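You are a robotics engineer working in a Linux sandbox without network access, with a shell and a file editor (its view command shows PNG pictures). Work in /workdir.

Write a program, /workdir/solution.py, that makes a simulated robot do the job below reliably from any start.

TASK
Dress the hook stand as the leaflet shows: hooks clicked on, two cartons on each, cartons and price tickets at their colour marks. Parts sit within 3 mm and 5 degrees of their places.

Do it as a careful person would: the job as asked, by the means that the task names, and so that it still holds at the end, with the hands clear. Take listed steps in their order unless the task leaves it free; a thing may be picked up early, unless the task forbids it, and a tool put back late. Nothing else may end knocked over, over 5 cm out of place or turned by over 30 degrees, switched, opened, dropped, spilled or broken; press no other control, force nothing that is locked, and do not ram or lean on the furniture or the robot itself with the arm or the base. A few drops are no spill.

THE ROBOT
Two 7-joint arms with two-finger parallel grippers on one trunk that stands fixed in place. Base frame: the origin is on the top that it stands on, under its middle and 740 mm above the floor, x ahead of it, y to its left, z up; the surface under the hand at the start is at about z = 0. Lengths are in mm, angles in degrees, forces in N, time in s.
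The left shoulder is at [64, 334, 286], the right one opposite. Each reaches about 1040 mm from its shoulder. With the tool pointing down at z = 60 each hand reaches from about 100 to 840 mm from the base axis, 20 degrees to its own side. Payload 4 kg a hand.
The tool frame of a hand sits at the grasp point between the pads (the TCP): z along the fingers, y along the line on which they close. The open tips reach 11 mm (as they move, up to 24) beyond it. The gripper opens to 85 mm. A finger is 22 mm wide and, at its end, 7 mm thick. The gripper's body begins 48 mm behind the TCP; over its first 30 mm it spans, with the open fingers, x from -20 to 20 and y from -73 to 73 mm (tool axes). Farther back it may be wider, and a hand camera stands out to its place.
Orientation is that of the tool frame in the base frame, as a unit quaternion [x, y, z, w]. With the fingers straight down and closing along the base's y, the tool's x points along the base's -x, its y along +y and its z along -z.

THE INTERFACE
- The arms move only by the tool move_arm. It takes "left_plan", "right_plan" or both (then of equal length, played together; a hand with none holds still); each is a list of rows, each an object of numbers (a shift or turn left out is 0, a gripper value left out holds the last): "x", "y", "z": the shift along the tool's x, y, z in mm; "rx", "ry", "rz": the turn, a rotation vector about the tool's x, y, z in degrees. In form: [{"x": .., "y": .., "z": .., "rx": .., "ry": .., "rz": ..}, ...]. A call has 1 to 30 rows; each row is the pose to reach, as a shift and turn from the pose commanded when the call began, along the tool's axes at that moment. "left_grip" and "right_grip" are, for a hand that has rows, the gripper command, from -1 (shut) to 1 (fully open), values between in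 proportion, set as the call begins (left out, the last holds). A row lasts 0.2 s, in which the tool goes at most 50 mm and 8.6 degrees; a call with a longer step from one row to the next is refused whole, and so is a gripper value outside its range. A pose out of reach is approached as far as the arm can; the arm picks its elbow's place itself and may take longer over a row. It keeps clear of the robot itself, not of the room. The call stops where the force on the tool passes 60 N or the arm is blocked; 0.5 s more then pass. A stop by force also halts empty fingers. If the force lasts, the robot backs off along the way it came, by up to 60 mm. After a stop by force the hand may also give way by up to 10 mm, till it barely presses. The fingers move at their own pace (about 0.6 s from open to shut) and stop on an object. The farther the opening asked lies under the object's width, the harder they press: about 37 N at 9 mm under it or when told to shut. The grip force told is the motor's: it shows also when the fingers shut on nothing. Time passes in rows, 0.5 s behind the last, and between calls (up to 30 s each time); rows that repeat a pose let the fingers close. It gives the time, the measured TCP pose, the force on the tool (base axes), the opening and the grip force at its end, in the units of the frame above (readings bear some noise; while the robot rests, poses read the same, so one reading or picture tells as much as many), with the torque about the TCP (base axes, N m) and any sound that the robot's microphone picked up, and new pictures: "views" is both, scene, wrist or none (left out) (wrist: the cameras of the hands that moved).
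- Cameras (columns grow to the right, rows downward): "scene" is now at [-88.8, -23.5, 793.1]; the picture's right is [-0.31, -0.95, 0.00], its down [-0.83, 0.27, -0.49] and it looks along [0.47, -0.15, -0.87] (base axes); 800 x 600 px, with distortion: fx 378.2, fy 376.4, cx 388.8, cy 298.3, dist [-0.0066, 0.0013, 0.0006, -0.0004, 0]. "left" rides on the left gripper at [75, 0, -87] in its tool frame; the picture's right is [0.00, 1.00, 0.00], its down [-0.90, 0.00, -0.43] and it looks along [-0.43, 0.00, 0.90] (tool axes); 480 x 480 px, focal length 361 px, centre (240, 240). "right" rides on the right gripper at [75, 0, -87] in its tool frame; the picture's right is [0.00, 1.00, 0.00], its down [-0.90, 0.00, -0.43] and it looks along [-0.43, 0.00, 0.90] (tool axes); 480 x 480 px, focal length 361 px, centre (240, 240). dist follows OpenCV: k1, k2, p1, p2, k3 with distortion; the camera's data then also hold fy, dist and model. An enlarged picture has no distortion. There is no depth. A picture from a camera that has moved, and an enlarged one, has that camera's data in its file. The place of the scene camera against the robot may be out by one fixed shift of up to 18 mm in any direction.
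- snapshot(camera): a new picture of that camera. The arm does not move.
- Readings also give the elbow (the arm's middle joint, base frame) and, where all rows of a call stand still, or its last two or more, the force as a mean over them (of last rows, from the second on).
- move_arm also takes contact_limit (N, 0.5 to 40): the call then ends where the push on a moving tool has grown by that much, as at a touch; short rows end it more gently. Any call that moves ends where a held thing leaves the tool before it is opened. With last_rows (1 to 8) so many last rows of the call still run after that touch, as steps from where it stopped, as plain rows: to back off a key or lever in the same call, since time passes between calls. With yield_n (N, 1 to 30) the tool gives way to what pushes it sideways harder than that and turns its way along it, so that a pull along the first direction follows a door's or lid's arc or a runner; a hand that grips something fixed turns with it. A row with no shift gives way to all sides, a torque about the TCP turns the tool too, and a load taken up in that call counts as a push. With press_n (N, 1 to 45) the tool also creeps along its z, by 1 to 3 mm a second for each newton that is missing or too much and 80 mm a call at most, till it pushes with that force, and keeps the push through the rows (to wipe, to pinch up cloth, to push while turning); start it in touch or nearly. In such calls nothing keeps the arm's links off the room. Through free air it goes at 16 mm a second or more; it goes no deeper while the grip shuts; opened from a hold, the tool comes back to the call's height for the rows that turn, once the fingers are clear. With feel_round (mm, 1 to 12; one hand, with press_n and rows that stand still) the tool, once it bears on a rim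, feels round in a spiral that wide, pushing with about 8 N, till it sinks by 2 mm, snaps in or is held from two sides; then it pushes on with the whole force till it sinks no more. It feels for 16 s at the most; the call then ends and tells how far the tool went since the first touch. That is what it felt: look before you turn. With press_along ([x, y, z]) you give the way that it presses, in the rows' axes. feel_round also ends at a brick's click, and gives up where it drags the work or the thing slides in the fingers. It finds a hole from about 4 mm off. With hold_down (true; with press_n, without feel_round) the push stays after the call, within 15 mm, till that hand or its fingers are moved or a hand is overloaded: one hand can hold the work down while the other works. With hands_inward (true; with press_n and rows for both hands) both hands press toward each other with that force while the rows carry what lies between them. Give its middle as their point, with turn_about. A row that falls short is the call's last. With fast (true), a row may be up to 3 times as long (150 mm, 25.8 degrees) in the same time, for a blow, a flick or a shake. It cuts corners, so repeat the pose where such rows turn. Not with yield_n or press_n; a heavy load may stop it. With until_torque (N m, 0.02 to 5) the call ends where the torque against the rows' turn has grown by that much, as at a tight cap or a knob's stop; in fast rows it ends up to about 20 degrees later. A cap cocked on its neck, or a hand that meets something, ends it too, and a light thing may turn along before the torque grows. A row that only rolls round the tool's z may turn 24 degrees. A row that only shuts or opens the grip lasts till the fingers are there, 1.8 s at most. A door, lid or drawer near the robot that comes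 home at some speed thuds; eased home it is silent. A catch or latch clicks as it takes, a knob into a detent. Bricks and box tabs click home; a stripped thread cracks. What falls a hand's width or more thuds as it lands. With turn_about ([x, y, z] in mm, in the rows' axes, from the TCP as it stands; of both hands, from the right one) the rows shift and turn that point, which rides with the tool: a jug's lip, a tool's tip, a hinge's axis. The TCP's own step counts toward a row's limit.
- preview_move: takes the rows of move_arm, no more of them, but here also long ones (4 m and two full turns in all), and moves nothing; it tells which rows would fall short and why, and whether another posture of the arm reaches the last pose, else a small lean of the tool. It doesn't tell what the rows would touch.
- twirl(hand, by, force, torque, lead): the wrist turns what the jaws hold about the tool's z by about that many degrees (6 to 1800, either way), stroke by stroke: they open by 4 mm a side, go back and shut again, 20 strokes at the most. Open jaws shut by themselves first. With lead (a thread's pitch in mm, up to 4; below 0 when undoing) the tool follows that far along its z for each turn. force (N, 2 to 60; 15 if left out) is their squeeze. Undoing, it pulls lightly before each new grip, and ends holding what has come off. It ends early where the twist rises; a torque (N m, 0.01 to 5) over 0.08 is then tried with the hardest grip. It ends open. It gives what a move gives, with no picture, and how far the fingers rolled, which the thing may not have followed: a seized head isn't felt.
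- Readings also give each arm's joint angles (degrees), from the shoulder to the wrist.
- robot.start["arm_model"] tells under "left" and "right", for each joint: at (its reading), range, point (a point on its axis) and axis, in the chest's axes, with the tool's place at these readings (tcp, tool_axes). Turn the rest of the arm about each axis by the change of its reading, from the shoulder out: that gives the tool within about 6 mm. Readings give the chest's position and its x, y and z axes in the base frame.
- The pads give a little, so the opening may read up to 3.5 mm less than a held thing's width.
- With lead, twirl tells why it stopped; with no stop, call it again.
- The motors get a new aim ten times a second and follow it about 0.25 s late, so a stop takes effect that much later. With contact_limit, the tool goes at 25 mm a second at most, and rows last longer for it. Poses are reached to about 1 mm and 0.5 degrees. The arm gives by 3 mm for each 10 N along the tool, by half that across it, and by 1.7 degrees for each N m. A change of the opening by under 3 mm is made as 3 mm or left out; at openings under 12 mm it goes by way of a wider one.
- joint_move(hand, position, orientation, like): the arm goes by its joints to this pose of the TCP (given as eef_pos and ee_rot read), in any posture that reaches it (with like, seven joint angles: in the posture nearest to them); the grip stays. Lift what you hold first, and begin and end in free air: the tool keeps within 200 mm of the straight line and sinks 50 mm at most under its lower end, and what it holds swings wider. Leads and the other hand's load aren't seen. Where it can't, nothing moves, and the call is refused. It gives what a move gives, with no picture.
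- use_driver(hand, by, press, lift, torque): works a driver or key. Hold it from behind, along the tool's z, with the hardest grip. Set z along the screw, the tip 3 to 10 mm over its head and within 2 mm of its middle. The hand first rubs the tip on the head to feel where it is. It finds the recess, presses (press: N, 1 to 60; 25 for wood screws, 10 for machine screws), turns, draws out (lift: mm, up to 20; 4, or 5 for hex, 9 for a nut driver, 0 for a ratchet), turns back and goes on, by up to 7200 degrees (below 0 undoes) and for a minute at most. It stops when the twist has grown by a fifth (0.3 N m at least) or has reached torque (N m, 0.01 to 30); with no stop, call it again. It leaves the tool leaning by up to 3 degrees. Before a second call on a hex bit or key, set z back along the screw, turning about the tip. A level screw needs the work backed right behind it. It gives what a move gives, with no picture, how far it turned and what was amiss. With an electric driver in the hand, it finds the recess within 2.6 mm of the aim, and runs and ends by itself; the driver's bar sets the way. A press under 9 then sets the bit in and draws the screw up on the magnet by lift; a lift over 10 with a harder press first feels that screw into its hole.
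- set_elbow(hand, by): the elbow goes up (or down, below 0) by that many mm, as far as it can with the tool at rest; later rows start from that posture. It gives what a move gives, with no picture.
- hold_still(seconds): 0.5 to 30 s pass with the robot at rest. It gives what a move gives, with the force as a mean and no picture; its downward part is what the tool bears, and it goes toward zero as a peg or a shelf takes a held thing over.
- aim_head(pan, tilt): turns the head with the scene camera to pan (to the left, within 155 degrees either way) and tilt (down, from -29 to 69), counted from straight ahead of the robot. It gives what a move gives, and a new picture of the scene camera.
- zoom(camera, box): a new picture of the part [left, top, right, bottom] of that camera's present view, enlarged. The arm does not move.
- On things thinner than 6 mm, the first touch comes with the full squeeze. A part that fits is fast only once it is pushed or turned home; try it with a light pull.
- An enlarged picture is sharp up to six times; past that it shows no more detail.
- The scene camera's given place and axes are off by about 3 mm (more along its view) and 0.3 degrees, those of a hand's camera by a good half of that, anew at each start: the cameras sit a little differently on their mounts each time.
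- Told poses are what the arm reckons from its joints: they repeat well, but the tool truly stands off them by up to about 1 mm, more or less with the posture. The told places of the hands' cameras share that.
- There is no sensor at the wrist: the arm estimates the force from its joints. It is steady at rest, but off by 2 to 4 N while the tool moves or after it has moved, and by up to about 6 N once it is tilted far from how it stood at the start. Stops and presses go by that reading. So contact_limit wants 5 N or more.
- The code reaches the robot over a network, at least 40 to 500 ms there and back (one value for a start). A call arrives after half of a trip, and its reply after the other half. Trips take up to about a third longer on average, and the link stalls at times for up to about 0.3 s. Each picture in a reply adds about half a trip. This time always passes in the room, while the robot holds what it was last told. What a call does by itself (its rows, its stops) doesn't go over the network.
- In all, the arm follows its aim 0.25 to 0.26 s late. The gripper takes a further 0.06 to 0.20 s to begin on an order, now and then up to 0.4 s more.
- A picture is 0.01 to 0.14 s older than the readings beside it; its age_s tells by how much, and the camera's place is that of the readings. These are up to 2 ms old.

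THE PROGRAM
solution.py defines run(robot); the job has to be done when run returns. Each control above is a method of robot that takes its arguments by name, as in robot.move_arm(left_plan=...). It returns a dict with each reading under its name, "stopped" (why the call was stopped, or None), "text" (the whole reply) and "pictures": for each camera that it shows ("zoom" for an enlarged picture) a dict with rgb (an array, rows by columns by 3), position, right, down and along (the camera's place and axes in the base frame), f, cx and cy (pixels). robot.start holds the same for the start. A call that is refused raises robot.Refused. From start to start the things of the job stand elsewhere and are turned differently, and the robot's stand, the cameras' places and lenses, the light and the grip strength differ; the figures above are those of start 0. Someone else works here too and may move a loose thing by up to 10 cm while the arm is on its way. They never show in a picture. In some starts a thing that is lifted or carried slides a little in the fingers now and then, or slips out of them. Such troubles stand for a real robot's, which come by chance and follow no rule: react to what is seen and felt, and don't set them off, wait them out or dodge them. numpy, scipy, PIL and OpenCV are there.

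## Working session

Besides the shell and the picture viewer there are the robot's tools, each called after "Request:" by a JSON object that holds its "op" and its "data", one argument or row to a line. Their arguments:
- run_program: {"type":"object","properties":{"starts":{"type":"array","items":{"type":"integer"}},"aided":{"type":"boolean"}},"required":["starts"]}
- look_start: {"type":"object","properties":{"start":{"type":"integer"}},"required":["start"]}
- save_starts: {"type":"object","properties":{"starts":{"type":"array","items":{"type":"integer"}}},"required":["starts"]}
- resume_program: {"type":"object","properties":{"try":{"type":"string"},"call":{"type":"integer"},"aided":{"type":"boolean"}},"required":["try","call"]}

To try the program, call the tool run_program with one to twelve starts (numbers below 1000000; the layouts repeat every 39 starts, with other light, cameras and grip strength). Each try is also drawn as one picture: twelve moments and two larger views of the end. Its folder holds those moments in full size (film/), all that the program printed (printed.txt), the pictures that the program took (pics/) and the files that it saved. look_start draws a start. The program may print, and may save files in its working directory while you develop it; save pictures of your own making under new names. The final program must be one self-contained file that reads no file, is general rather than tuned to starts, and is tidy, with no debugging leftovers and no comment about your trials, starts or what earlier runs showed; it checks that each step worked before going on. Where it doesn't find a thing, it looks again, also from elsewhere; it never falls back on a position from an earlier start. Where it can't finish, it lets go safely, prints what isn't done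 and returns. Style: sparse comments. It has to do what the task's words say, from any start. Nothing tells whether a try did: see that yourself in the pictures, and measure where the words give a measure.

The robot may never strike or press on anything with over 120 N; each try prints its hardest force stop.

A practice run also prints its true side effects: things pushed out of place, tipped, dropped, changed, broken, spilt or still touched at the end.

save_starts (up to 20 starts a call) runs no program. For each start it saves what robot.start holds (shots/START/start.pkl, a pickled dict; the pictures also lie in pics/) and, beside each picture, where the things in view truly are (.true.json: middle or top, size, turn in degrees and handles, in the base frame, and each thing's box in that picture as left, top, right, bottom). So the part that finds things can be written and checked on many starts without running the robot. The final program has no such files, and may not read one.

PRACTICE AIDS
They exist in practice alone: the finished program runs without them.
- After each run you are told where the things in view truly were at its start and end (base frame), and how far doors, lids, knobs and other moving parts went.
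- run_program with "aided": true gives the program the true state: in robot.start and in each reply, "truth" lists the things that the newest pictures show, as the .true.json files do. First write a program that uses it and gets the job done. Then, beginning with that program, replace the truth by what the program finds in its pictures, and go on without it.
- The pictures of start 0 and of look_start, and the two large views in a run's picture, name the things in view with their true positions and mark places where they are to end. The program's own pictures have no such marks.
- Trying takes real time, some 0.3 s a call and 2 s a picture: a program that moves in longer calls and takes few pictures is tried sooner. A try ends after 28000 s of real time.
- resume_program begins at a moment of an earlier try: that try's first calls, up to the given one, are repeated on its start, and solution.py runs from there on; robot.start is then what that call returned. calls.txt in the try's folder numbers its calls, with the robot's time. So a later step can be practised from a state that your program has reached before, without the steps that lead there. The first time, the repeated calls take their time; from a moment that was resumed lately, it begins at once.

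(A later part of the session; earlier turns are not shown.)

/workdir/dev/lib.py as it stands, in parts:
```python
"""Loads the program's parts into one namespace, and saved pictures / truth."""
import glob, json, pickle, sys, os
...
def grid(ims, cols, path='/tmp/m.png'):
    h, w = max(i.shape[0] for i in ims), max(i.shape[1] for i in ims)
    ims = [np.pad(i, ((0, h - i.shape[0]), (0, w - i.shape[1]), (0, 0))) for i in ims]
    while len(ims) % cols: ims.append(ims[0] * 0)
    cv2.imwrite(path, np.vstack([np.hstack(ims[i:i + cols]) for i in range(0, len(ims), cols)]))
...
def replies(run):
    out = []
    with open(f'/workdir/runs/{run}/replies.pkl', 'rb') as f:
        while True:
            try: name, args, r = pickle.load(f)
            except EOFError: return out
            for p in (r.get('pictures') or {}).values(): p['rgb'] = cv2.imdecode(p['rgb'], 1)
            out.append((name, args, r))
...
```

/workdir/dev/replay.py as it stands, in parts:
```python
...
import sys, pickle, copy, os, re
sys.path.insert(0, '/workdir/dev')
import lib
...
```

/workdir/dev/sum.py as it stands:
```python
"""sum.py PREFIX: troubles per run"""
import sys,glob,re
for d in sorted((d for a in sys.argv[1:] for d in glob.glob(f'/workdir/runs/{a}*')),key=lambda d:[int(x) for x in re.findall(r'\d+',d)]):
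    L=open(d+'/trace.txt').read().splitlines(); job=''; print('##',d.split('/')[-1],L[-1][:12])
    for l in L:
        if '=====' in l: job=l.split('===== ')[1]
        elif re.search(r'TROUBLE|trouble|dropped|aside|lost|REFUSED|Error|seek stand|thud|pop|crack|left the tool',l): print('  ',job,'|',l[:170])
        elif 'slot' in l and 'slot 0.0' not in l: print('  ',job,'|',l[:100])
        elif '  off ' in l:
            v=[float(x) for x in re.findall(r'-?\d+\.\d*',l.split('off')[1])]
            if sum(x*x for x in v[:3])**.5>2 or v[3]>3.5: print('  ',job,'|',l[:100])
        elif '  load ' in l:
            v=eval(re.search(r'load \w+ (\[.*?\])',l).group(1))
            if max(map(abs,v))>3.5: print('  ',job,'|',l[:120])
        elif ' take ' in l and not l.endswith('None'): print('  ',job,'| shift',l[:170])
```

Request:
{"op": "run_program", "data": {
  "starts": [0,1,7,8]
}}

```text
start 0: the program ran to its end; ended at 837 s after 184 calls; force stops 0; side effects: none; picture: runs/018_start0/film.png
truly, at the start (base frame, mm): plaster carton middle [433.0, -698.0, 49.0], turned -33.0 degrees; plaster carton middle [294.0, 147.0, 49.0], turned -141.0 degrees; plaster ticket middle [165.0, -24.0, 27.0], turned 69.0 degrees; floss carton middle [437.0, -3.0, 49.0], turned 138.0 degrees; floss carton middle [390.0, -616.0, 49.0], turned -67.0 degrees; floss ticket middle [232.0, -50.0, 27.0], turned 69.0 degrees; bud carton middle [355.0, -726.0, 49.0], turned 159.0 degrees; bud carton middle [355.0, 81.0, 49.0], turned -159.0 degrees; bud ticket middle [132.0, -11.0, 27.0], turned 69.0 degrees; hair tie carton middle [313.0, 249.0, 49.0], turned 47.0 degrees; hair tie carton middle [284.0, -619.0, 49.0], turned 81.0 degrees; hair tie ticket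 middle [199.0, -37.0, 27.0], turned 69.0 degrees; loop hook middle [413.0, -535.0, 11.0], turned 90.0 degrees; loop hook middle [245.0, -539.0, 11.0], turned 75.0 degrees; loop hook middle [188.0, -618.0, 11.0], turned 97.0 degrees; loop hook middle [365.0, -65.0, 11.0], turned 97.0 degrees
truly, at the end (base frame, mm): plaster carton middle [294.0, 147.0, 49.0], turned -141.0 degrees; plaster ticket middle [165.0, -24.0, 27.0], turned 69.0 degrees; floss carton middle [437.0, -3.0, 49.0], turned 138.0 degrees; floss carton middle [390.0, -616.0, 49.0], turned -67.0 degrees; floss ticket middle [232.0, -50.0, 27.0], turned 69.0 degrees; bud carton middle [355.0, 81.0, 49.0], turned -159.0 degrees; bud ticket middle [132.0, -11.0, 27.0], turned 69.0 degrees; hair tie carton middle [313.0, 249.0, 49.0], turned 47.0 degrees; hair tie carton middle [284.0, -619.0, 49.0], turned 81.0 degrees; hair tie ticket middle [199.0, -37.0, 27.0], turned 69.0 degrees; loop hook middle [294.0, -257.0, 165.0], turned 89.0 degrees; loop hook middle [346.0, -302.0, 25.0], turned -76.0 degrees; loop hook middle [294.0, -343.0, 165.0], turned 89.0 degrees; loop hook middle [294.0, -429.0, 165.0], turned 90.0 degrees; hook stand middle [305.0, -300.0, 90.0], turned 90.0 degrees
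the hook at the yellow mark can't be fitted
left: ['hook at the yellow mark', 'back red carton', 'back green carton', 'back blue carton', 'back yellow carton', 'front red carton', 'front green carton', 'front blue carton', 'front yellow carton', 'red ticket', 'green ticket', 'blue ticket', 'yellow ticket']
calls 184 clock 837.0 cpu 274

start 1: the program ran to its end; ended at 1038 s after 452 calls; force stops 0; side effects: none; picture: runs/018_start1/film.png
truly, at the start (base frame, mm): plaster carton middle [443.0, -644.0, 49.0], turned 20.0 degrees; plaster carton middle [185.0, 126.0, 49.0], turned 160.0 degrees; plaster ticket middle [157.0, -9.0, 27.0], turned 67.0 degrees; floss carton middle [415.0, -7.0, 49.0], turned 24.0 degrees; floss ticket middle [223.0, -37.0, 27.0], turned 67.0 degrees; bud carton middle [418.0, -785.0, 49.0], turned -171.0 degrees; bud carton middle [360.0, 67.0, 49.0], turned -19.0 degrees; bud ticket middle [124.0, 5.0, 27.0], turned 67.0 degrees; hair tie carton middle [310.0, 186.0, 49.0], turned -90.0 degrees; hair tie carton middle [240.0, -755.0, 49.0], turned 90.0 degrees; hair tie ticket middle [190.0, -23.0, 27.0], turned 67.0 degrees; loop hook middle [413.0, -572.0, 11.0], turned 104.0 degrees; loop hook middle [248.0, -550.0, 11.0], turned 103.0 degrees; loop hook middle [252.0, -617.0, 11.0], turned 98.0 degrees; loop hook middle [328.0, -70.0, 11.0], turned 86.0 degrees; hook stand middle [305.0, -300.0, 90.0], turned 90.0 degrees
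truly, at the end (base frame, mm): plaster carton middle [283.0, -429.0, 117.0], turned 90.0 degrees; plaster carton middle [310.0, -429.0, 119.0], turned 90.0 degrees; plaster ticket middle [157.0, -9.0, 27.0], turned 67.0 degrees; floss carton middle [311.0, -343.0, 119.0], turned -90.0 degrees; floss carton middle [283.0, -343.0, 117.0], turned -90.0 degrees; floss ticket middle [223.0, -37.0, 27.0], turned 67.0 degrees; bud carton middle [282.0, -257.0, 116.0], turned 90.0 degrees; bud carton middle [311.0, -257.0, 119.0], turned -90.0 degrees; bud ticket middle [124.0, 5.0, 27.0], turned 67.0 degrees; hair tie carton middle [283.0, -170.0, 117.0], turned -90.0 degrees; hair tie carton middle [258.0, -699.0, 11.0], turned -90.0 degrees; hair tie ticket middle [190.0, -23.0, 27.0], turned 67.0 degrees; loop hook middle [294.0, -344.0, 165.0], turned 89.0 degrees; loop hook middle [294.0, -171.0, 165.0], turned 91.0 degrees; loop hook middle [294.0, -429.0, 165.0], turned 90.0 degrees; loop hook middle [294.0, -257.0, 165.0], turned 90.0 degrees
the front yellow carton can't be fitted
left: ['front yellow carton', 'red ticket', 'green ticket', 'blue ticket', 'yellow ticket']
calls 452 clock 1037.4 cpu 38

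start 7: the program ran to its end; ended at 544 s after 156 calls; force stops 0; side effects: none; picture: runs/018_start7/film.png
truly, at the start (base frame, mm): plaster carton middle [420.0, -636.0, 49.0], turned 163.0 degrees; plaster carton middle [239.0, 128.0, 49.0], turned -178.0 degrees; plaster ticket middle [126.0, -2.0, 27.0], turned 125.0 degrees; floss carton middle [468.0, 0.0, 49.0], turned -77.0 degrees; floss ticket middle [186.0, 39.0, 27.0], turned 125.0 degrees; bud carton middle [286.0, -787.0, 49.0], turned 23.0 degrees; bud carton middle [430.0, 140.0, 49.0], turned -122.0 degrees; bud ticket middle [97.0, -23.0, 27.0], turned 125.0 degrees; hair tie carton middle [496.0, 92.0, 49.0], turned 61.0 degrees; hair tie carton middle [319.0, -647.0, 49.0], turned 93.0 degrees; hair tie ticket middle [156.0, 18.0, 27.0], turned 125.0 degrees; loop hook middle [479.0, -532.0, 11.0], turned 87.0 degrees; loop hook middle [316.0, -475.0, 11.0], turned 90.0 degrees; loop hook middle [230.0, -537.0, 11.0], turned 85.0 degrees; loop hook middle [349.0, -1.0, 11.0], turned 97.0 degrees; hook stand middle [355.0, -250.0, 90.0], turned 90.0 degrees
truly, at the end (base frame, mm): plaster carton middle [420.0, -636.0, 49.0], turned 163.0 degrees; plaster carton middle [239.0, 128.0, 49.0], turned -178.0 degrees; plaster ticket middle [126.0, -2.0, 27.0], turned 125.0 degrees; floss carton middle [468.0, 0.0, 49.0], turned -77.0 degrees; floss ticket middle [186.0, 39.0, 27.0], turned 125.0 degrees; bud carton middle [430.0, 140.0, 49.0], turned -122.0 degrees; bud ticket middle [97.0, -23.0, 27.0], turned 125.0 degrees; hair tie carton middle [496.0, 92.0, 49.0], turned 61.0 degrees; hair tie carton middle [319.0, -647.0, 49.0], turned 93.0 degrees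; hair tie ticket middle [156.0, 18.0, 27.0], turned 125.0 degrees; loop hook middle [431.0, -366.0, 42.0], turned 93.0 degrees; loop hook middle [344.0, -121.0, 165.0], turned 91.0 degrees; loop hook middle [344.0, -379.0, 165.0], turned 91.0 degrees; loop hook middle [344.0, -207.0, 165.0], turned 90.0 degrees; hook stand leaflet middle [18.0, -633.0, 133.0], turned 102.0 degrees
Traceback (most recent call last):
  File "solution.py", line 2083, in run
    _run(_Tap(robot))
    ~~~~^^^^^^^^^^^^^
  File "solution.py", line 2011, in run
    dresser.dress()
    ~~~~~~~~~~~~~^^
  File "solution.py", line 1600, in dress
    self.do(job)
    ~~~~~~~^^^^^
  File "solution.py", line 1611, in do
    plan = self.choose(job)
  File "solution.py", line 1644, in choose
    self.hunt(lambda: missing if all(part.X is None for part in missing) else [], 10, fallen=True)
    ~~~~~~~~~^^^^^^^^^^^^^^^^^^^^^^^^^^^^^^^^^^^^^^^^^^^^^^^^^^^^^^^^^^^^^^^^^^^^^^^^^^^^^^^^^^^^^
  File "solution.py", line 1511, in hunt
    self.sweep(parts, views, fallen)
    ~~~~~~~~~~^^^^^^^^^^^^^^^^^^^^^^
  File "solution.py", line 1533, in sweep
    return self.scan(views, fallen)
           ~~~~~~~~~^^^^^^^^^^^^^^^
  File "solution.py", line 1499, in scan
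    self.world.search(views[-6:], fallen=fallen)
    ~~~~~~~~~~~~~~~~~^^^^^^^^^^^^^^^^^^^^^^^^^^^
  File "solution.py", line 1017, in search
    if any_side and part.shape is not CARTON and parallax(facing(views, part.shape, result.X), middle) < 18:
                                                 ~~~~~~~~^^^^^^^^^^^^^^^^^^^^^^^^^^^^^^^^^^^^^^^^^^^^^
  File "solution.py", line 1111, in parallax
    rays = unit(np.array([view.eye for view in views]) - point)
                ~~~~~~~~~~~~~~~~~~~~~~~~~~~~~~~~~~~~~~~^~~~~~~
ValueError: operands could not be broadcast together with shapes (0,) (3,) 

calls 156 clock 544.2 cpu 143

start 8: the program ran to its end; ended at 586 s after 213 calls; force stops 0; side effects: none; picture: runs/018_start8/film.png
truly, at the start (base frame, mm): plaster carton middle [473.0, -616.0, 49.0], turned -144.0 degrees; plaster carton middle [481.0, 203.0, 49.0], turned 9.0 degrees; plaster ticket middle [160.0, 14.0, 27.0], turned 92.0 degrees; floss carton middle [456.0, 3.0, 49.0], turned 62.0 degrees; floss carton middle [321.0, -729.0, 49.0], turned -175.0 degrees; floss ticket middle [232.0, 17.0, 27.0], turned 92.0 degrees; bud carton middle [354.0, -640.0, 49.0], turned 5.0 degrees; bud carton middle [471.0, 109.0, 49.0], turned 43.0 degrees; bud ticket middle [124.0, 13.0, 27.0], turned 92.0 degrees; hair tie carton middle [392.0, 186.0, 49.0], turned -59.0 degrees; hair tie carton middle [354.0, -588.0, 49.0], turned -1.0 degrees; hair tie ticket middle [196.0, 16.0, 27.0], turned 92.0 degrees; loop hook middle [473.0, -505.0, 11.0], turned 80.0 degrees; loop hook middle [247.0, -510.0, 11.0], turned 108.0 degrees; loop hook middle [259.0, -572.0, 11.0], turned 91.0 degrees; loop hook middle [362.0, 21.0, 11.0], turned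 74.0 degrees
truly, at the end (base frame, mm): plaster carton middle [332.0, -378.0, 116.0], turned -90.0 degrees; plaster carton middle [360.0, -378.0, 119.0], turned 90.0 degrees; plaster ticket middle [423.0, -378.0, 31.0], turned 90.0 degrees; floss carton middle [360.0, -293.0, 119.0], turned -90.0 degrees; floss carton middle [332.0, -294.0, 116.0], turned -90.0 degrees; floss ticket middle [423.0, -292.0, 31.0], turned 91.0 degrees; bud carton middle [332.0, -207.0, 116.0], turned 90.0 degrees; bud carton middle [360.0, -207.0, 119.0], turned -90.0 degrees; bud ticket middle [423.0, -206.0, 31.0], turned 90.0 degrees; hair tie carton middle [361.0, -121.0, 119.0], turned 90.0 degrees; hair tie carton middle [333.0, -121.0, 117.0], turned -90.0 degrees; hair tie ticket middle [423.0, -121.0, 31.0], turned 91.0 degrees; loop hook middle [344.0, -379.0, 165.0], turned 90.0 degrees; loop hook middle [344.0, -121.0, 165.0], turned 89.0 degrees; loop hook middle [344.0, -207.0, 165.0], turned 91.0 degrees; loop hook middle [344.0, -293.0, 165.0], turned 90.0 degrees
left: []
calls 213 clock 585.5 cpu 32
```

```bash
cd /workdir; sed -i 's/TROUBLE|trouble|dropped/HARNESS|TROUBLE|trouble|dropped/' dev/sum.py && python3 dev/sum.py 018 | grep -v "left the tool" | cut -c1-210
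```

```text
## 018_start0 [183  833.9]
   hook at the yellow mark | shift [ 62  181.6] take metal [209.0, -530.7, 1.0, -15.0, 4.9, -0.3] worth 2.0 lean [-90.0, 8.0, 180.0] 36.3 2 [189.2, -740.0, 0.6, 0.0, 5.0, 0.0]
   hook at the yellow mark | [ 80  222.1] HARNESS drop metal [259.0, -197.1, 228.2, -0.3, -0.4, 0.1] stand [3.8, 103.8, 228.3, -0.3, -0.4, 0.1]
   hook at the yellow mark | [ 81  223.1]   !  ['heard: thud']
   hook at the yellow mark | [ 83  226.8] dropped [ 263. -171.    0.]
   hook at the yellow mark | [104  365.3] TROUBLE there is no way to take the part
   hook at the yellow mark | [122  478.2] TROUBLE there is no way to take the part
   hook at the yellow mark | [142  586.3] TROUBLE there is no way to take the part
   hook at the yellow mark | [153  656.3] TROUBLE there is no way to take the part
   hook at the yellow mark | [172  770.7] TROUBLE there is no way to take the part
   hook at the yellow mark | [178  808.1] TROUBLE there is no way to take the part
   hook at the yellow mark | [183  833.9] TROUBLE there is no way to take the part
## 018_start1 [447 1028.5]
   back red carton | [ 70  178.5]   load False [-1.3, -0.3, -5.9, -0.0, 1.0, -0.1] [  0.97 119.     0.9 ] 2
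   back yellow carton | [105  272.6] HARNESS drop yellow [250.2, -718.0, 199.5, -1.4, -0.7, -0.2] stand [-3.4, -418.7, 199.2, -1.3, -0.7, -0.2]
   back yellow carton | [106  274.0]   !  ['heard: thud']
   back yellow carton | [108  277.6] dropped [ 290. -594.    0.]
   front yellow carton | shift [157  409.7] take yellow [304.7, -708.2, 10.8, 105.6, -89.6, 13.8] worth -8.0 lean [-180.0, -88.0, 180.0] 76 2 [305.0, -700.0, 11.0, -0.0, -90.0, 0.0]
   front yellow carton | shift [170  443.2] take yellow [305.0, -700.0, 11.0, -0.0, -90.0, 0.0] worth -8.0 lean [0.0, 88.0, 180.0] 76 2 [305.0, -700.0, 11.0, -0.0, -90.0, 0.0]
   front yellow carton | shift [183  473.4] take yellow [305.0, -700.0, 11.0, -0.0, -90.0, 0.0] worth -8.0 lean [0.0, 88.0, 180.0] 76 2 [305.0, -700.0, 11.0, -0.0, -90.0, 0.0]
   front yellow carton | shift [194  496.5] take yellow [305.0, -700.0, 11.0, -0.0, -90.0, 0.0] worth -8.0 lean [0.0, 88.0, 180.0] 76 2 [305.0, -700.0, 11.0, -0.0, -90.0, 0.0]
   front yellow carton | shift [205  519.1] take yellow [305.0, -700.0, 11.0, -0.0, -90.0, 0.0] worth -8.0 lean [0.0, 88.0, 180.0] 76 2 [305.0, -700.0, 11.0, -0.0, -90.0, 0.0]
   front yellow carton | shift [216  541.7] take yellow [305.0, -700.0, 11.0, -0.0, -90.0, 0.0] worth -8.0 lean [0.0, 88.0, 180.0] 76 2 [305.0, -700.0, 11.0, -0.0, -90.0, 0.0]
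   front yellow carton | [223  557.4] dropped [ 255. -700.    0.]
   front yellow carton | shift [224  559.9] take yellow [307.4, -698.0, 10.0, 15.9, -89.7, -13.8] worth -8.0 lean [0.0, 88.0, 180.0] 76 2 [305.0, -700.0, 11.0, -0.0, -90.0, 0.0]
   front yellow carton | [228  571.7] HARNESS drop yellow [308.1, -698.4, 23.1, 8.0, -88.8, -6.1] stand [54.5, -398.9, 23.0, 8.1, -88.8, -6.1]
   front yellow carton | [232  578.1] dropped [ 258. -700.    0.]
   front yellow carton | shift [233  580.6] take yellow [306.4, -697.6, 10.0, 8.8, -89.7, -6.8] worth -8.0 lean [0.0, 88.0, 180.0] 76 2 [305.0, -700.0, 11.0, -0.0, -90.0, 0.0]
   front yellow carton | shift [244  604.6] take yellow [305.0, -700.0, 11.0, -0.0, -90.0, 0.0] worth -8.0 lean [0.0, 88.0, 180.0] 76 2 [305.0, -700.0, 11.0, -0.0, -90.0, 0.0]
   front yellow carton | shift [255  627.4] take yellow [305.0, -700.0, 11.0, -0.0, -90.0, 0.0] worth -8.0 lean [0.0, 88.0, 180.0] 76 2 [305.0, -700.0, 11.0, -0.0, -90.0, 0.0]
   front yellow carton | shift [266  650.0] take yellow [305.0, -700.0, 11.0, -0.0, -90.0, 0.0] worth -8.0 lean [0.0, 88.0, 180.0] 76 2 [305.0, -700.0, 11.0, -0.0, -90.0, 0.0]
   front yellow carton | shift [277  673.3] take yellow [305.0, -700.0, 11.0, -0.0, -90.0, 0.0] worth -8.0 lean [0.0, 88.0, 180.0] 76 2 [305.0, -700.0, 11.0, -0.0, -90.0, 0.0]
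   front yellow carton | shift [288  696.1] take yellow [305.0, -700.0, 11.0, -0.0, -90.0, 0.0] worth -8.0 lean [0.0, 88.0, 180.0] 76 2 [305.0, -700.0, 11.0, -0.0, -90.0, 0.0]
   front yellow carton | shift [299  718.7] take yellow [305.0, -700.0, 11.0, -0.0, -90.0, 0.0] worth -8.0 lean [0.0, 88.0, 180.0] 76 2 [305.0, -700.0, 11.0, -0.0, -90.0, 0.0]
   front yellow carton | shift [310  741.8] take yellow [305.0, -700.0, 11.0, -0.0, -90.0, 0.0] worth -8.0 lean [0.0, 88.0, 180.0] 76 2 [305.0, -700.0, 11.0, -0.0, -90.0, 0.0]
   front yellow carton | [319  760.7] dropped [ 255. -701.    0.]
   front yellow carton | shift [320  763.2] take yellow [306.6, -699.5, 10.0, 15.6, -89.7, -15.2] worth -8.0 lean [0.0, 88.0, 180.0] 76 2 [305.0, -700.0, 11.0, -0.0, -90.0, 0.0]
   front yellow carton | shift [331  787.0] take yellow [305.0, -700.0, 11.0, -0.0, -90.0, 0.0] worth -8.0 lean [0.0, 88.0, 180.0] 76 2 [305.0, -700.0, 11.0, -0.0, -90.0, 0.0]
   front yellow carton | shift [342  809.7] take yellow [305.0, -700.0, 11.0, -0.0, -90.0, 0.0] worth -8.0 lean [0.0, 88.0, 180.0] 76 2 [305.0, -700.0, 11.0, -0.0, -90.0, 0.0]
   front yellow carton | shift [353  832.3] take yellow [305.0, -700.0, 11.0, -0.0, -90.0, 0.0] worth -8.0 lean [0.0, 88.0, 180.0] 76 2 [305.0, -700.0, 11.0, -0.0, -90.0, 0.0]
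   front yellow carton | shift [364  855.1] take yellow [305.0, -700.0, 11.0, -0.0, -90.0, 0.0] worth -8.0 lean [0.0, 88.0, 180.0] 76 2 [305.0, -700.0, 11.0, -0.0, -90.0, 0.0]
   front yellow carton | shift [375  877.9] take yellow [305.0, -700.0, 11.0, -0.0, -90.0, 0.0] worth -8.0 lean [0.0, 88.0, 180.0] 76 2 [305.0, -700.0, 11.0, -0.0, -90.0, 0.0]
   front yellow carton | shift [386  900.4] take yellow [305.0, -700.0, 11.0, -0.0, -90.0, 0.0] worth -8.0 lean [0.0, 88.0, 180.0] 76 2 [305.0, -700.0, 11.0, -0.0, -90.0, 0.0]
   front yellow carton | shift [397  923.8] take yellow [305.0, -700.0, 11.0, -0.0, -90.0, 0.0] worth -8.0 lean [0.0, 88.0, 180.0] 76 2 [305.0, -700.0, 11.0, -0.0, -90.0, 0.0]
   front yellow carton | shift [408  946.4] take yellow [305.0, -700.0, 11.0, -0.0, -90.0, 0.0] worth -8.0 lean [0.0, 88.0, 180.0] 76 2 [305.0, -700.0, 11.0, -0.0, -90.0, 0.0]
   front yellow carton | shift [419  969.1] take yellow [305.0, -700.0, 11.0, -0.0, -90.0, 0.0] worth -8.0 lean [0.0, 88.0, 180.0] 76 2 [305.0, -700.0, 11.0, -0.0, -90.0, 0.0]
   front yellow carton | shift [430  992.0] take yellow [305.0, -700.0, 11.0, -0.0, -90.0, 0.0] worth -8.0 lean [0.0, 88.0, 180.0] 76 2 [305.0, -700.0, 11.0, -0.0, -90.0, 0.0]
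   front yellow carton | shift [441 1014.7] take yellow [305.0, -700.0, 11.0, -0.0, -90.0, 0.0] worth -8.0 lean [0.0, 88.0, 180.0] 76 2 [305.0, -700.0, 11.0, -0.0, -90.0, 0.0]
## 018_start7 
   hook at the green mark | [ 39  120.9] HARNESS drop metal [410.4, -367.5, 199.8, 0.6, 1.6, -0.2] stand [106.1, -115.8, 200.4, 0.6, 1.6, -0.2]
   hook at the green mark | [ 40  122.2]   !  ['heard: thud']
   hook at the green mark | [ 42  124.9] dropped [ 311. -293.    0.]
   hook at the green mark | [ 54  166.8] HARNESS drop metal [304.5, -294.6, 184.5, 0.3, 0.0, -0.2] stand [-0.4, -42.5, 184.6, 0.2, 0.0, -0.2]
   hook at the green mark | [ 60  174.1]   load False [-0.4, 0.3, 4.6, -0.1, 10.4, 0.4] [  0.99 140.     0.79] 1
   hook at the green mark | [ 60  174.1] trouble the part can't be fitted as it is held
   hook at the green mark | [ 61  175.9] TROUBLE the part can't be fitted as it is held
   hook at the yellow mark | shift [ 83  212.5] take metal [275.6, -476.9, -0.1, 0.7, 5.6, -0.0] worth 2.0 lean [-90.0, 16.0, 180.0] 36.3 2 [429.2, -540.0, 0.6, -0.1, 5.0, -0.0]
   hook at the green mark | [109  262.4] TROUBLE there is no way to take the part
   hook at the green mark | [124  360.6] TROUBLE there is no way to take the part
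   hook at the green mark | [144  473.6] TROUBLE there is no way to take the part
   hook at the green mark | ValueError: operands could not be broadcast together with shapes (0,) (3,) 
## 018_start8 [213  585.5]
   red ticket | [178  495.8]   slot -0.8 -1.0 [-1.3  2.2  0.8]
   green ticket | [188  521.8]   slot -0.8 -0.5 [0.2 0.1 2. ]
   blue ticket | [198  547.2]   slot -0.8 -0.2 [1.9 0.9 1.2]
   yellow ticket | [208  572.2]   slot -0.8 -0.1 [-0.9  0.   3.7]
```

```bash
cd /workdir && sed -n '/HARNESS/,$p' runs/018_start0/trace.txt | cut -c1-150 | grep -v travel | head -30; cat > /tmp/v.py <<'EOF'
import sys; sys.path.insert(0,'/workdir/dev')
from lib import *
# raw pictures by trace number
run=sys.argv[1]; log=[x for x in replies(run) if 'refused' not in x[2]]; ims=[]
for t in map(int,sys.argv[2:]):
    while not log[t][2].get('pictures'): t-=1
    p=list(log[t][2]['pictures'].values())[-1]; im=p['rgb'][::-1,::-1,::-1].copy(); cv2.putText(im,str(t),(5,20),0,.7,(255,255,255),2); ims.append(im)
grid(ims,3)
EOF
python3 /tmp/v.py 018_start0 84 85 86 87 89 91
```

```text
[ 80  222.1] HARNESS drop metal [259.0, -197.1, 228.2, -0.3, -0.4, 0.1] stand [3.8, 103.8, 228.3, -0.3, -0.4, 0.1]
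[ 81  223.1]   !  ['heard: thud']
[ 82  225.2] trouble the held thing left the tool
[ 83  226.8] dropped [ 263. -171.    0.]
[ 84  228.4] stand [255.3, -301.3, -0.1, 0.0, 0.0, -0.0] [  0.82 751.     0.96] 0 47.0
[ 84  228.4]   examine hook at the yellow mark [-1.5, 0.3, 1.5, 0.6, 2.5, 0.5] [  0.09 144.     0.07] 7
[ 84  228.4] ===== hook at the yellow mark
[ 85  232.3] sweep [ 280. -180.   20.] 14
[ 85  232.3]   glimpsed 176 blue [131.3, -13.1, 7.9, 159.1, 0.0, 0.1] [ 0.8  56.    0.65]
[ 85  232.3]   glimpsed 284 metal [206.7, -85.6, 14.3, 162.5, 4.4, 73.2] [  0.78 110.     0.52]
[ 86  243.4] study metal [181. -67.  15.]
[ 88  250.2] study metal [181. -67.  15.]
[ 88  250.2]   found 176 blue [131.5, -12.4, 7.1, 159.0, -0.0, 0.1] [  0.9  153.     0.74]
[ 90  260.9] study metal [181. -67.  15.]
[ 91  271.2] sweep [ 380. -340.   20.] 15
[ 93  283.8] sweep [  80. -420.   20.] 15
[ 93  283.8]   glimpsed 284 metal [-182.8, -518.7, 12.2, -73.2, 4.0, 77.4] [ 0.81 96.    0.56]
[ 93  283.8]   glimpsed 284 metal [31.9, -620.6, 0.9, -82.2, 5.0, -0.2] [  0.73 128.     0.6 ]
[ 93  283.8]   glimpsed 284 metal [-9.9, -483.1, 15.4, -72.0, 2.1, 99.9] [  0.9  117.     0.53]
[ 96  302.8] sweep [420. 120.  20.] 15
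[ 97  312.7] sweep [ 340. -740.   20.] 15
[ 99  324.3] sweep [-120.   80.   20.] 15
[101  342.3] sweep [-140. -240.   20.] 15
[103  354.0] sweep [ 400. -160.   20.] 15
[104  365.3] sweep [120. 240.  20.] 15
[104  365.3] TROUBLE there is no way to take the part
[105  370.3] ===== hook at the yellow mark
[107  378.6] sweep [ 300. -460.   20.] 15
[107  378.6]   glimpsed 284 metal [253.4, -492.7, 15.2, -5.1, 4.1, -88.4] [  0.83 104.     0.83]
[108  388.2] study metal [ 284. -485.   13.]
```

View /tmp/m.png

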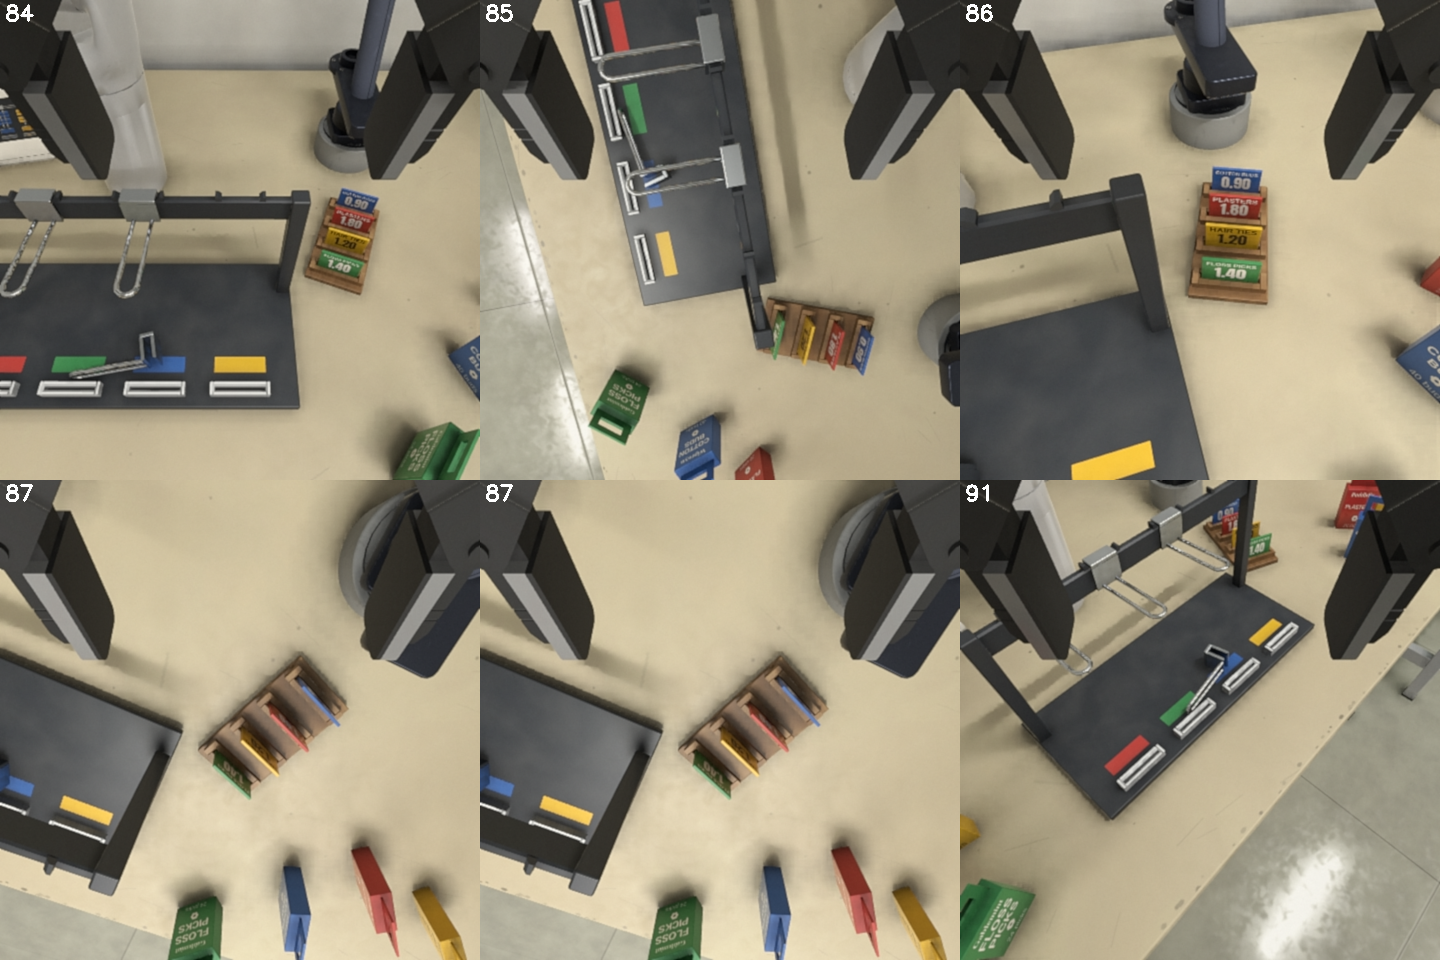

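```bash
cd /workdir && sed -n '/HARNESS/,$p' runs/018_start7/trace.txt | cut -c1-170 | grep -v -E "travel|stand \[|line up" | head -64; python3 /tmp/v.py 018_start7 43 44 58 60 106 109
```

```text
[ 40  122.2]   !  ['heard: thud']
[ 41  123.4] trouble the held thing left the tool
[ 42  124.9] dropped [ 311. -293.    0.]
[ 43  126.5]   examine hook at the green mark [-2.7, 0.0, 0.7, 0.2, -0.3, -0.3] [  0.1  145.    -0.01] 7
[ 43  126.5] ===== hook at the green mark
[ 44  130.2] sweep [ 340. -300.   20.] 15
[ 45  137.5] sweep [ 320. -300.   20.] 15
[ 46  144.7] sweep [340. -20.  20.] 15
[ 46  144.7]   found 284 metal [180.3, -11.0, 10.7, -140.1, 0.5, 88.6] [  0.75 212.     0.54]
[ 46  144.7] take metal [310.3, -6.9, 0.3, 6.2, 4.9, -0.1] worth 23.5 lean [0.0, 17.5, 180.0] 52 2 None
[ 47  153.2]   part [309.5, -7.1, -0.0, 6.9, 4.8, -0.4] [  0.78 116.     0.6 ] 1.3
[ 49  159.6]   gap 30.0 31.6 [0.8 0.3]
[ 51  162.2]   load False [1.3, -0.2, 0.9, 0.1, -0.3, 0.2] [  0.98 128.     0.82] 1
[ 52  164.9]   load False [-0.1, -0.1, -0.1, 0.1, 0.1, 0.2] [  0.99 136.     0.76] 1
[ 53  166.0]   load False [0.1, -0.0, -0.0, 0.1, -0.2, 0.2] [  0.97 138.     0.79] 1
[ 56  170.0] trouble the held thing left the tool
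[ 60  174.1]   load False [-0.4, 0.3, 4.6, -0.1, 10.4, 0.4] [  0.99 140.     0.79] 1
[ 60  174.1] trouble the part can't be fitted as it is held
[ 61  175.9] TROUBLE the part can't be fitted as it is held
[ 64  181.0]   load False [0.5, 0.0, 0.6, -0.1, 0.9, 0.3] [  1.   139.     0.86] 1
[ 69  188.1] ===== hook at the blue mark
[ 69  188.1] take metal [429.2, -540.0, 0.6, -0.0, 5.0, 0.0] worth 24.0 lean [0.0, 20.0, 180.0] 52 2 None
[ 70  189.6]   part [428.8, -541.0, 0.3, 0.2, 4.9, -0.1] [  0.59 108.     0.65] 1.2
[ 72  195.4]   gap 30.0 31.3 [1.2 0.3]
[ 74  198.0]   load False [1.2, -0.7, -0.3, 0.1, -0.1, 0.1] [  0.99 136.     0.79] 1
[ 75  200.9]   load False [0.0, -0.0, -0.0, 0.1, 0.1, 0.1] [  1.   136.     0.77] 1
[ 76  202.0]   load False [0.1, -0.1, 0.0, 0.0, 0.0, -0.1] [  0.97 137.     0.78] 1
[ 80  207.8]   examine hook at the blue mark [0.3, -0.2, 1.2, -0.2, 0.0, 0.1] [  1.   120.     0.82] 1
[ 81  210.3]   ! stopped in row 3 (right hand): the force on the tool changed by as much as was asked; the commanded pose now lies on the row's line, as far along as t ['
[ 81  210.3]   press [0.3, -0.7, -0.1, 0.0, -0.1, 0.2] [-0.3 -0.2  2.6] heard: snap
[ 83  212.5] ===== hook at the yellow mark
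[ 83  212.5] take metal [275.6, -476.9, -0.1, 0.7, 5.6, -0.0] worth 2.0 lean [-90.0, 16.0, 180.0] 36.3 2 [429.2, -540.0, 0.6, -0.1, 5.0, -0.0]
[ 85  218.6]   part [277.1, -476.1, -0.0, 0.0, 5.2, 0.4] [  0.8  159.     0.75] 1.9
[ 87  224.6]   gap 14.8 31.9 [0.6 0.2]
[ 89  227.2]   load False [-0.4, -0.2, 1.1, 0.2, -0.4, -0.4] [  0.87 143.     0.76] 1
[ 90  228.9]   load False [0.1, -0.1, 0.1, 0.1, -0.1, -0.3] [  0.99 142.     0.74] 1
[ 95  235.9] take metal [429.6, -539.6, 0.5, -0.3, 5.0, 0.1] worth 24.0 lean [0.0, 20.0, 180.0] 52 2 None
[ 96  239.2]   part [427.9, -539.2, 0.2, -0.3, 4.8, 0.3] [  0.73 108.     0.73] 1.8
[ 98  245.0]   gap 30.0 31.2 [0.5 0.3]
[100  247.6]   load False [0.9, -0.7, 0.4, 0.6, 0.1, 0.0] [  1.   137.     0.82] 1
[101  250.9]   load False [-0.0, -0.1, 0.0, 0.1, 0.1, -0.0] [  1.   137.     0.75] 1
[102  252.0]   load False [0.0, -0.1, 0.0, 0.1, 0.0, -0.1] [  1.   137.     0.77] 1
[106  257.6]   examine hook at the yellow mark [0.2, -0.2, 1.4, 0.8, 0.1, -0.1] [  0.99 120.     0.81] 1
[107  260.2]   ! stopped in row 3 (right hand): the force on the tool changed by as much as was asked; the commanded pose now lies on the row's line, as far along as t ['
[107  260.2]   press [0.4, -0.4, -0.3, -0.3, -0.2, -0.2] [-0.6 -1.3  2.2] heard: snap
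[109  262.4] ===== hook at the green mark
[109  262.4] TROUBLE there is no way to take the part
[110  265.7] ===== hook at the green mark
[111  268.6] sweep [160. -20.  20.] 15
[112  279.6] sweep [140. -20.  20.] 15
[113  288.8] sweep [-60.  20.  20.] 15
[114  293.1] sweep [240. 240.  20.] 15
[115  304.2] sweep [ 440. -140.   20.] 15
[116  313.5] sweep [ -20. -300.   20.] 15
[116  313.5]   glimpsed 284 metal [-207.8, -78.9, 14.3, -86.9, 4.8, 79.5] [  0.9  100.     0.87]
[118  326.8] sweep [ 180. -400.   20.] 15
[121  341.9] sweep [-80. -20.  20.] 15
[124  360.6] sweep [ 340. -780.   20.] 15
[124  360.6]   glimpsed 284 metal [111.0, -972.2, 19.7, -5.8, -0.9, -102.1] [  0.6  141.     0.67]
[124  360.6]   glimpsed 284 metal [294.8, -982.7, 16.5, 177.4, 10.9, -77.4] [  0.78 129.     0.52]
[124  360.6]   glimpsed 284 metal [353.7, -983.0, 13.3, 176.2, 4.4, -76.9] [  0.8 136.    0.6]
[124  360.6]   glimpsed 284 metal [495.1, -983.2, 12.7, 175.8, 4.0, -76.9] [  0.86 118.     0.54]
[124  360.6]   glimpsed 284 metal [592.7, -982.1, 14.6, 176.7, 6.5, -77.0] [  0.84 134.     0.51]
[124  360.6] TROUBLE there is no way to take the part
```

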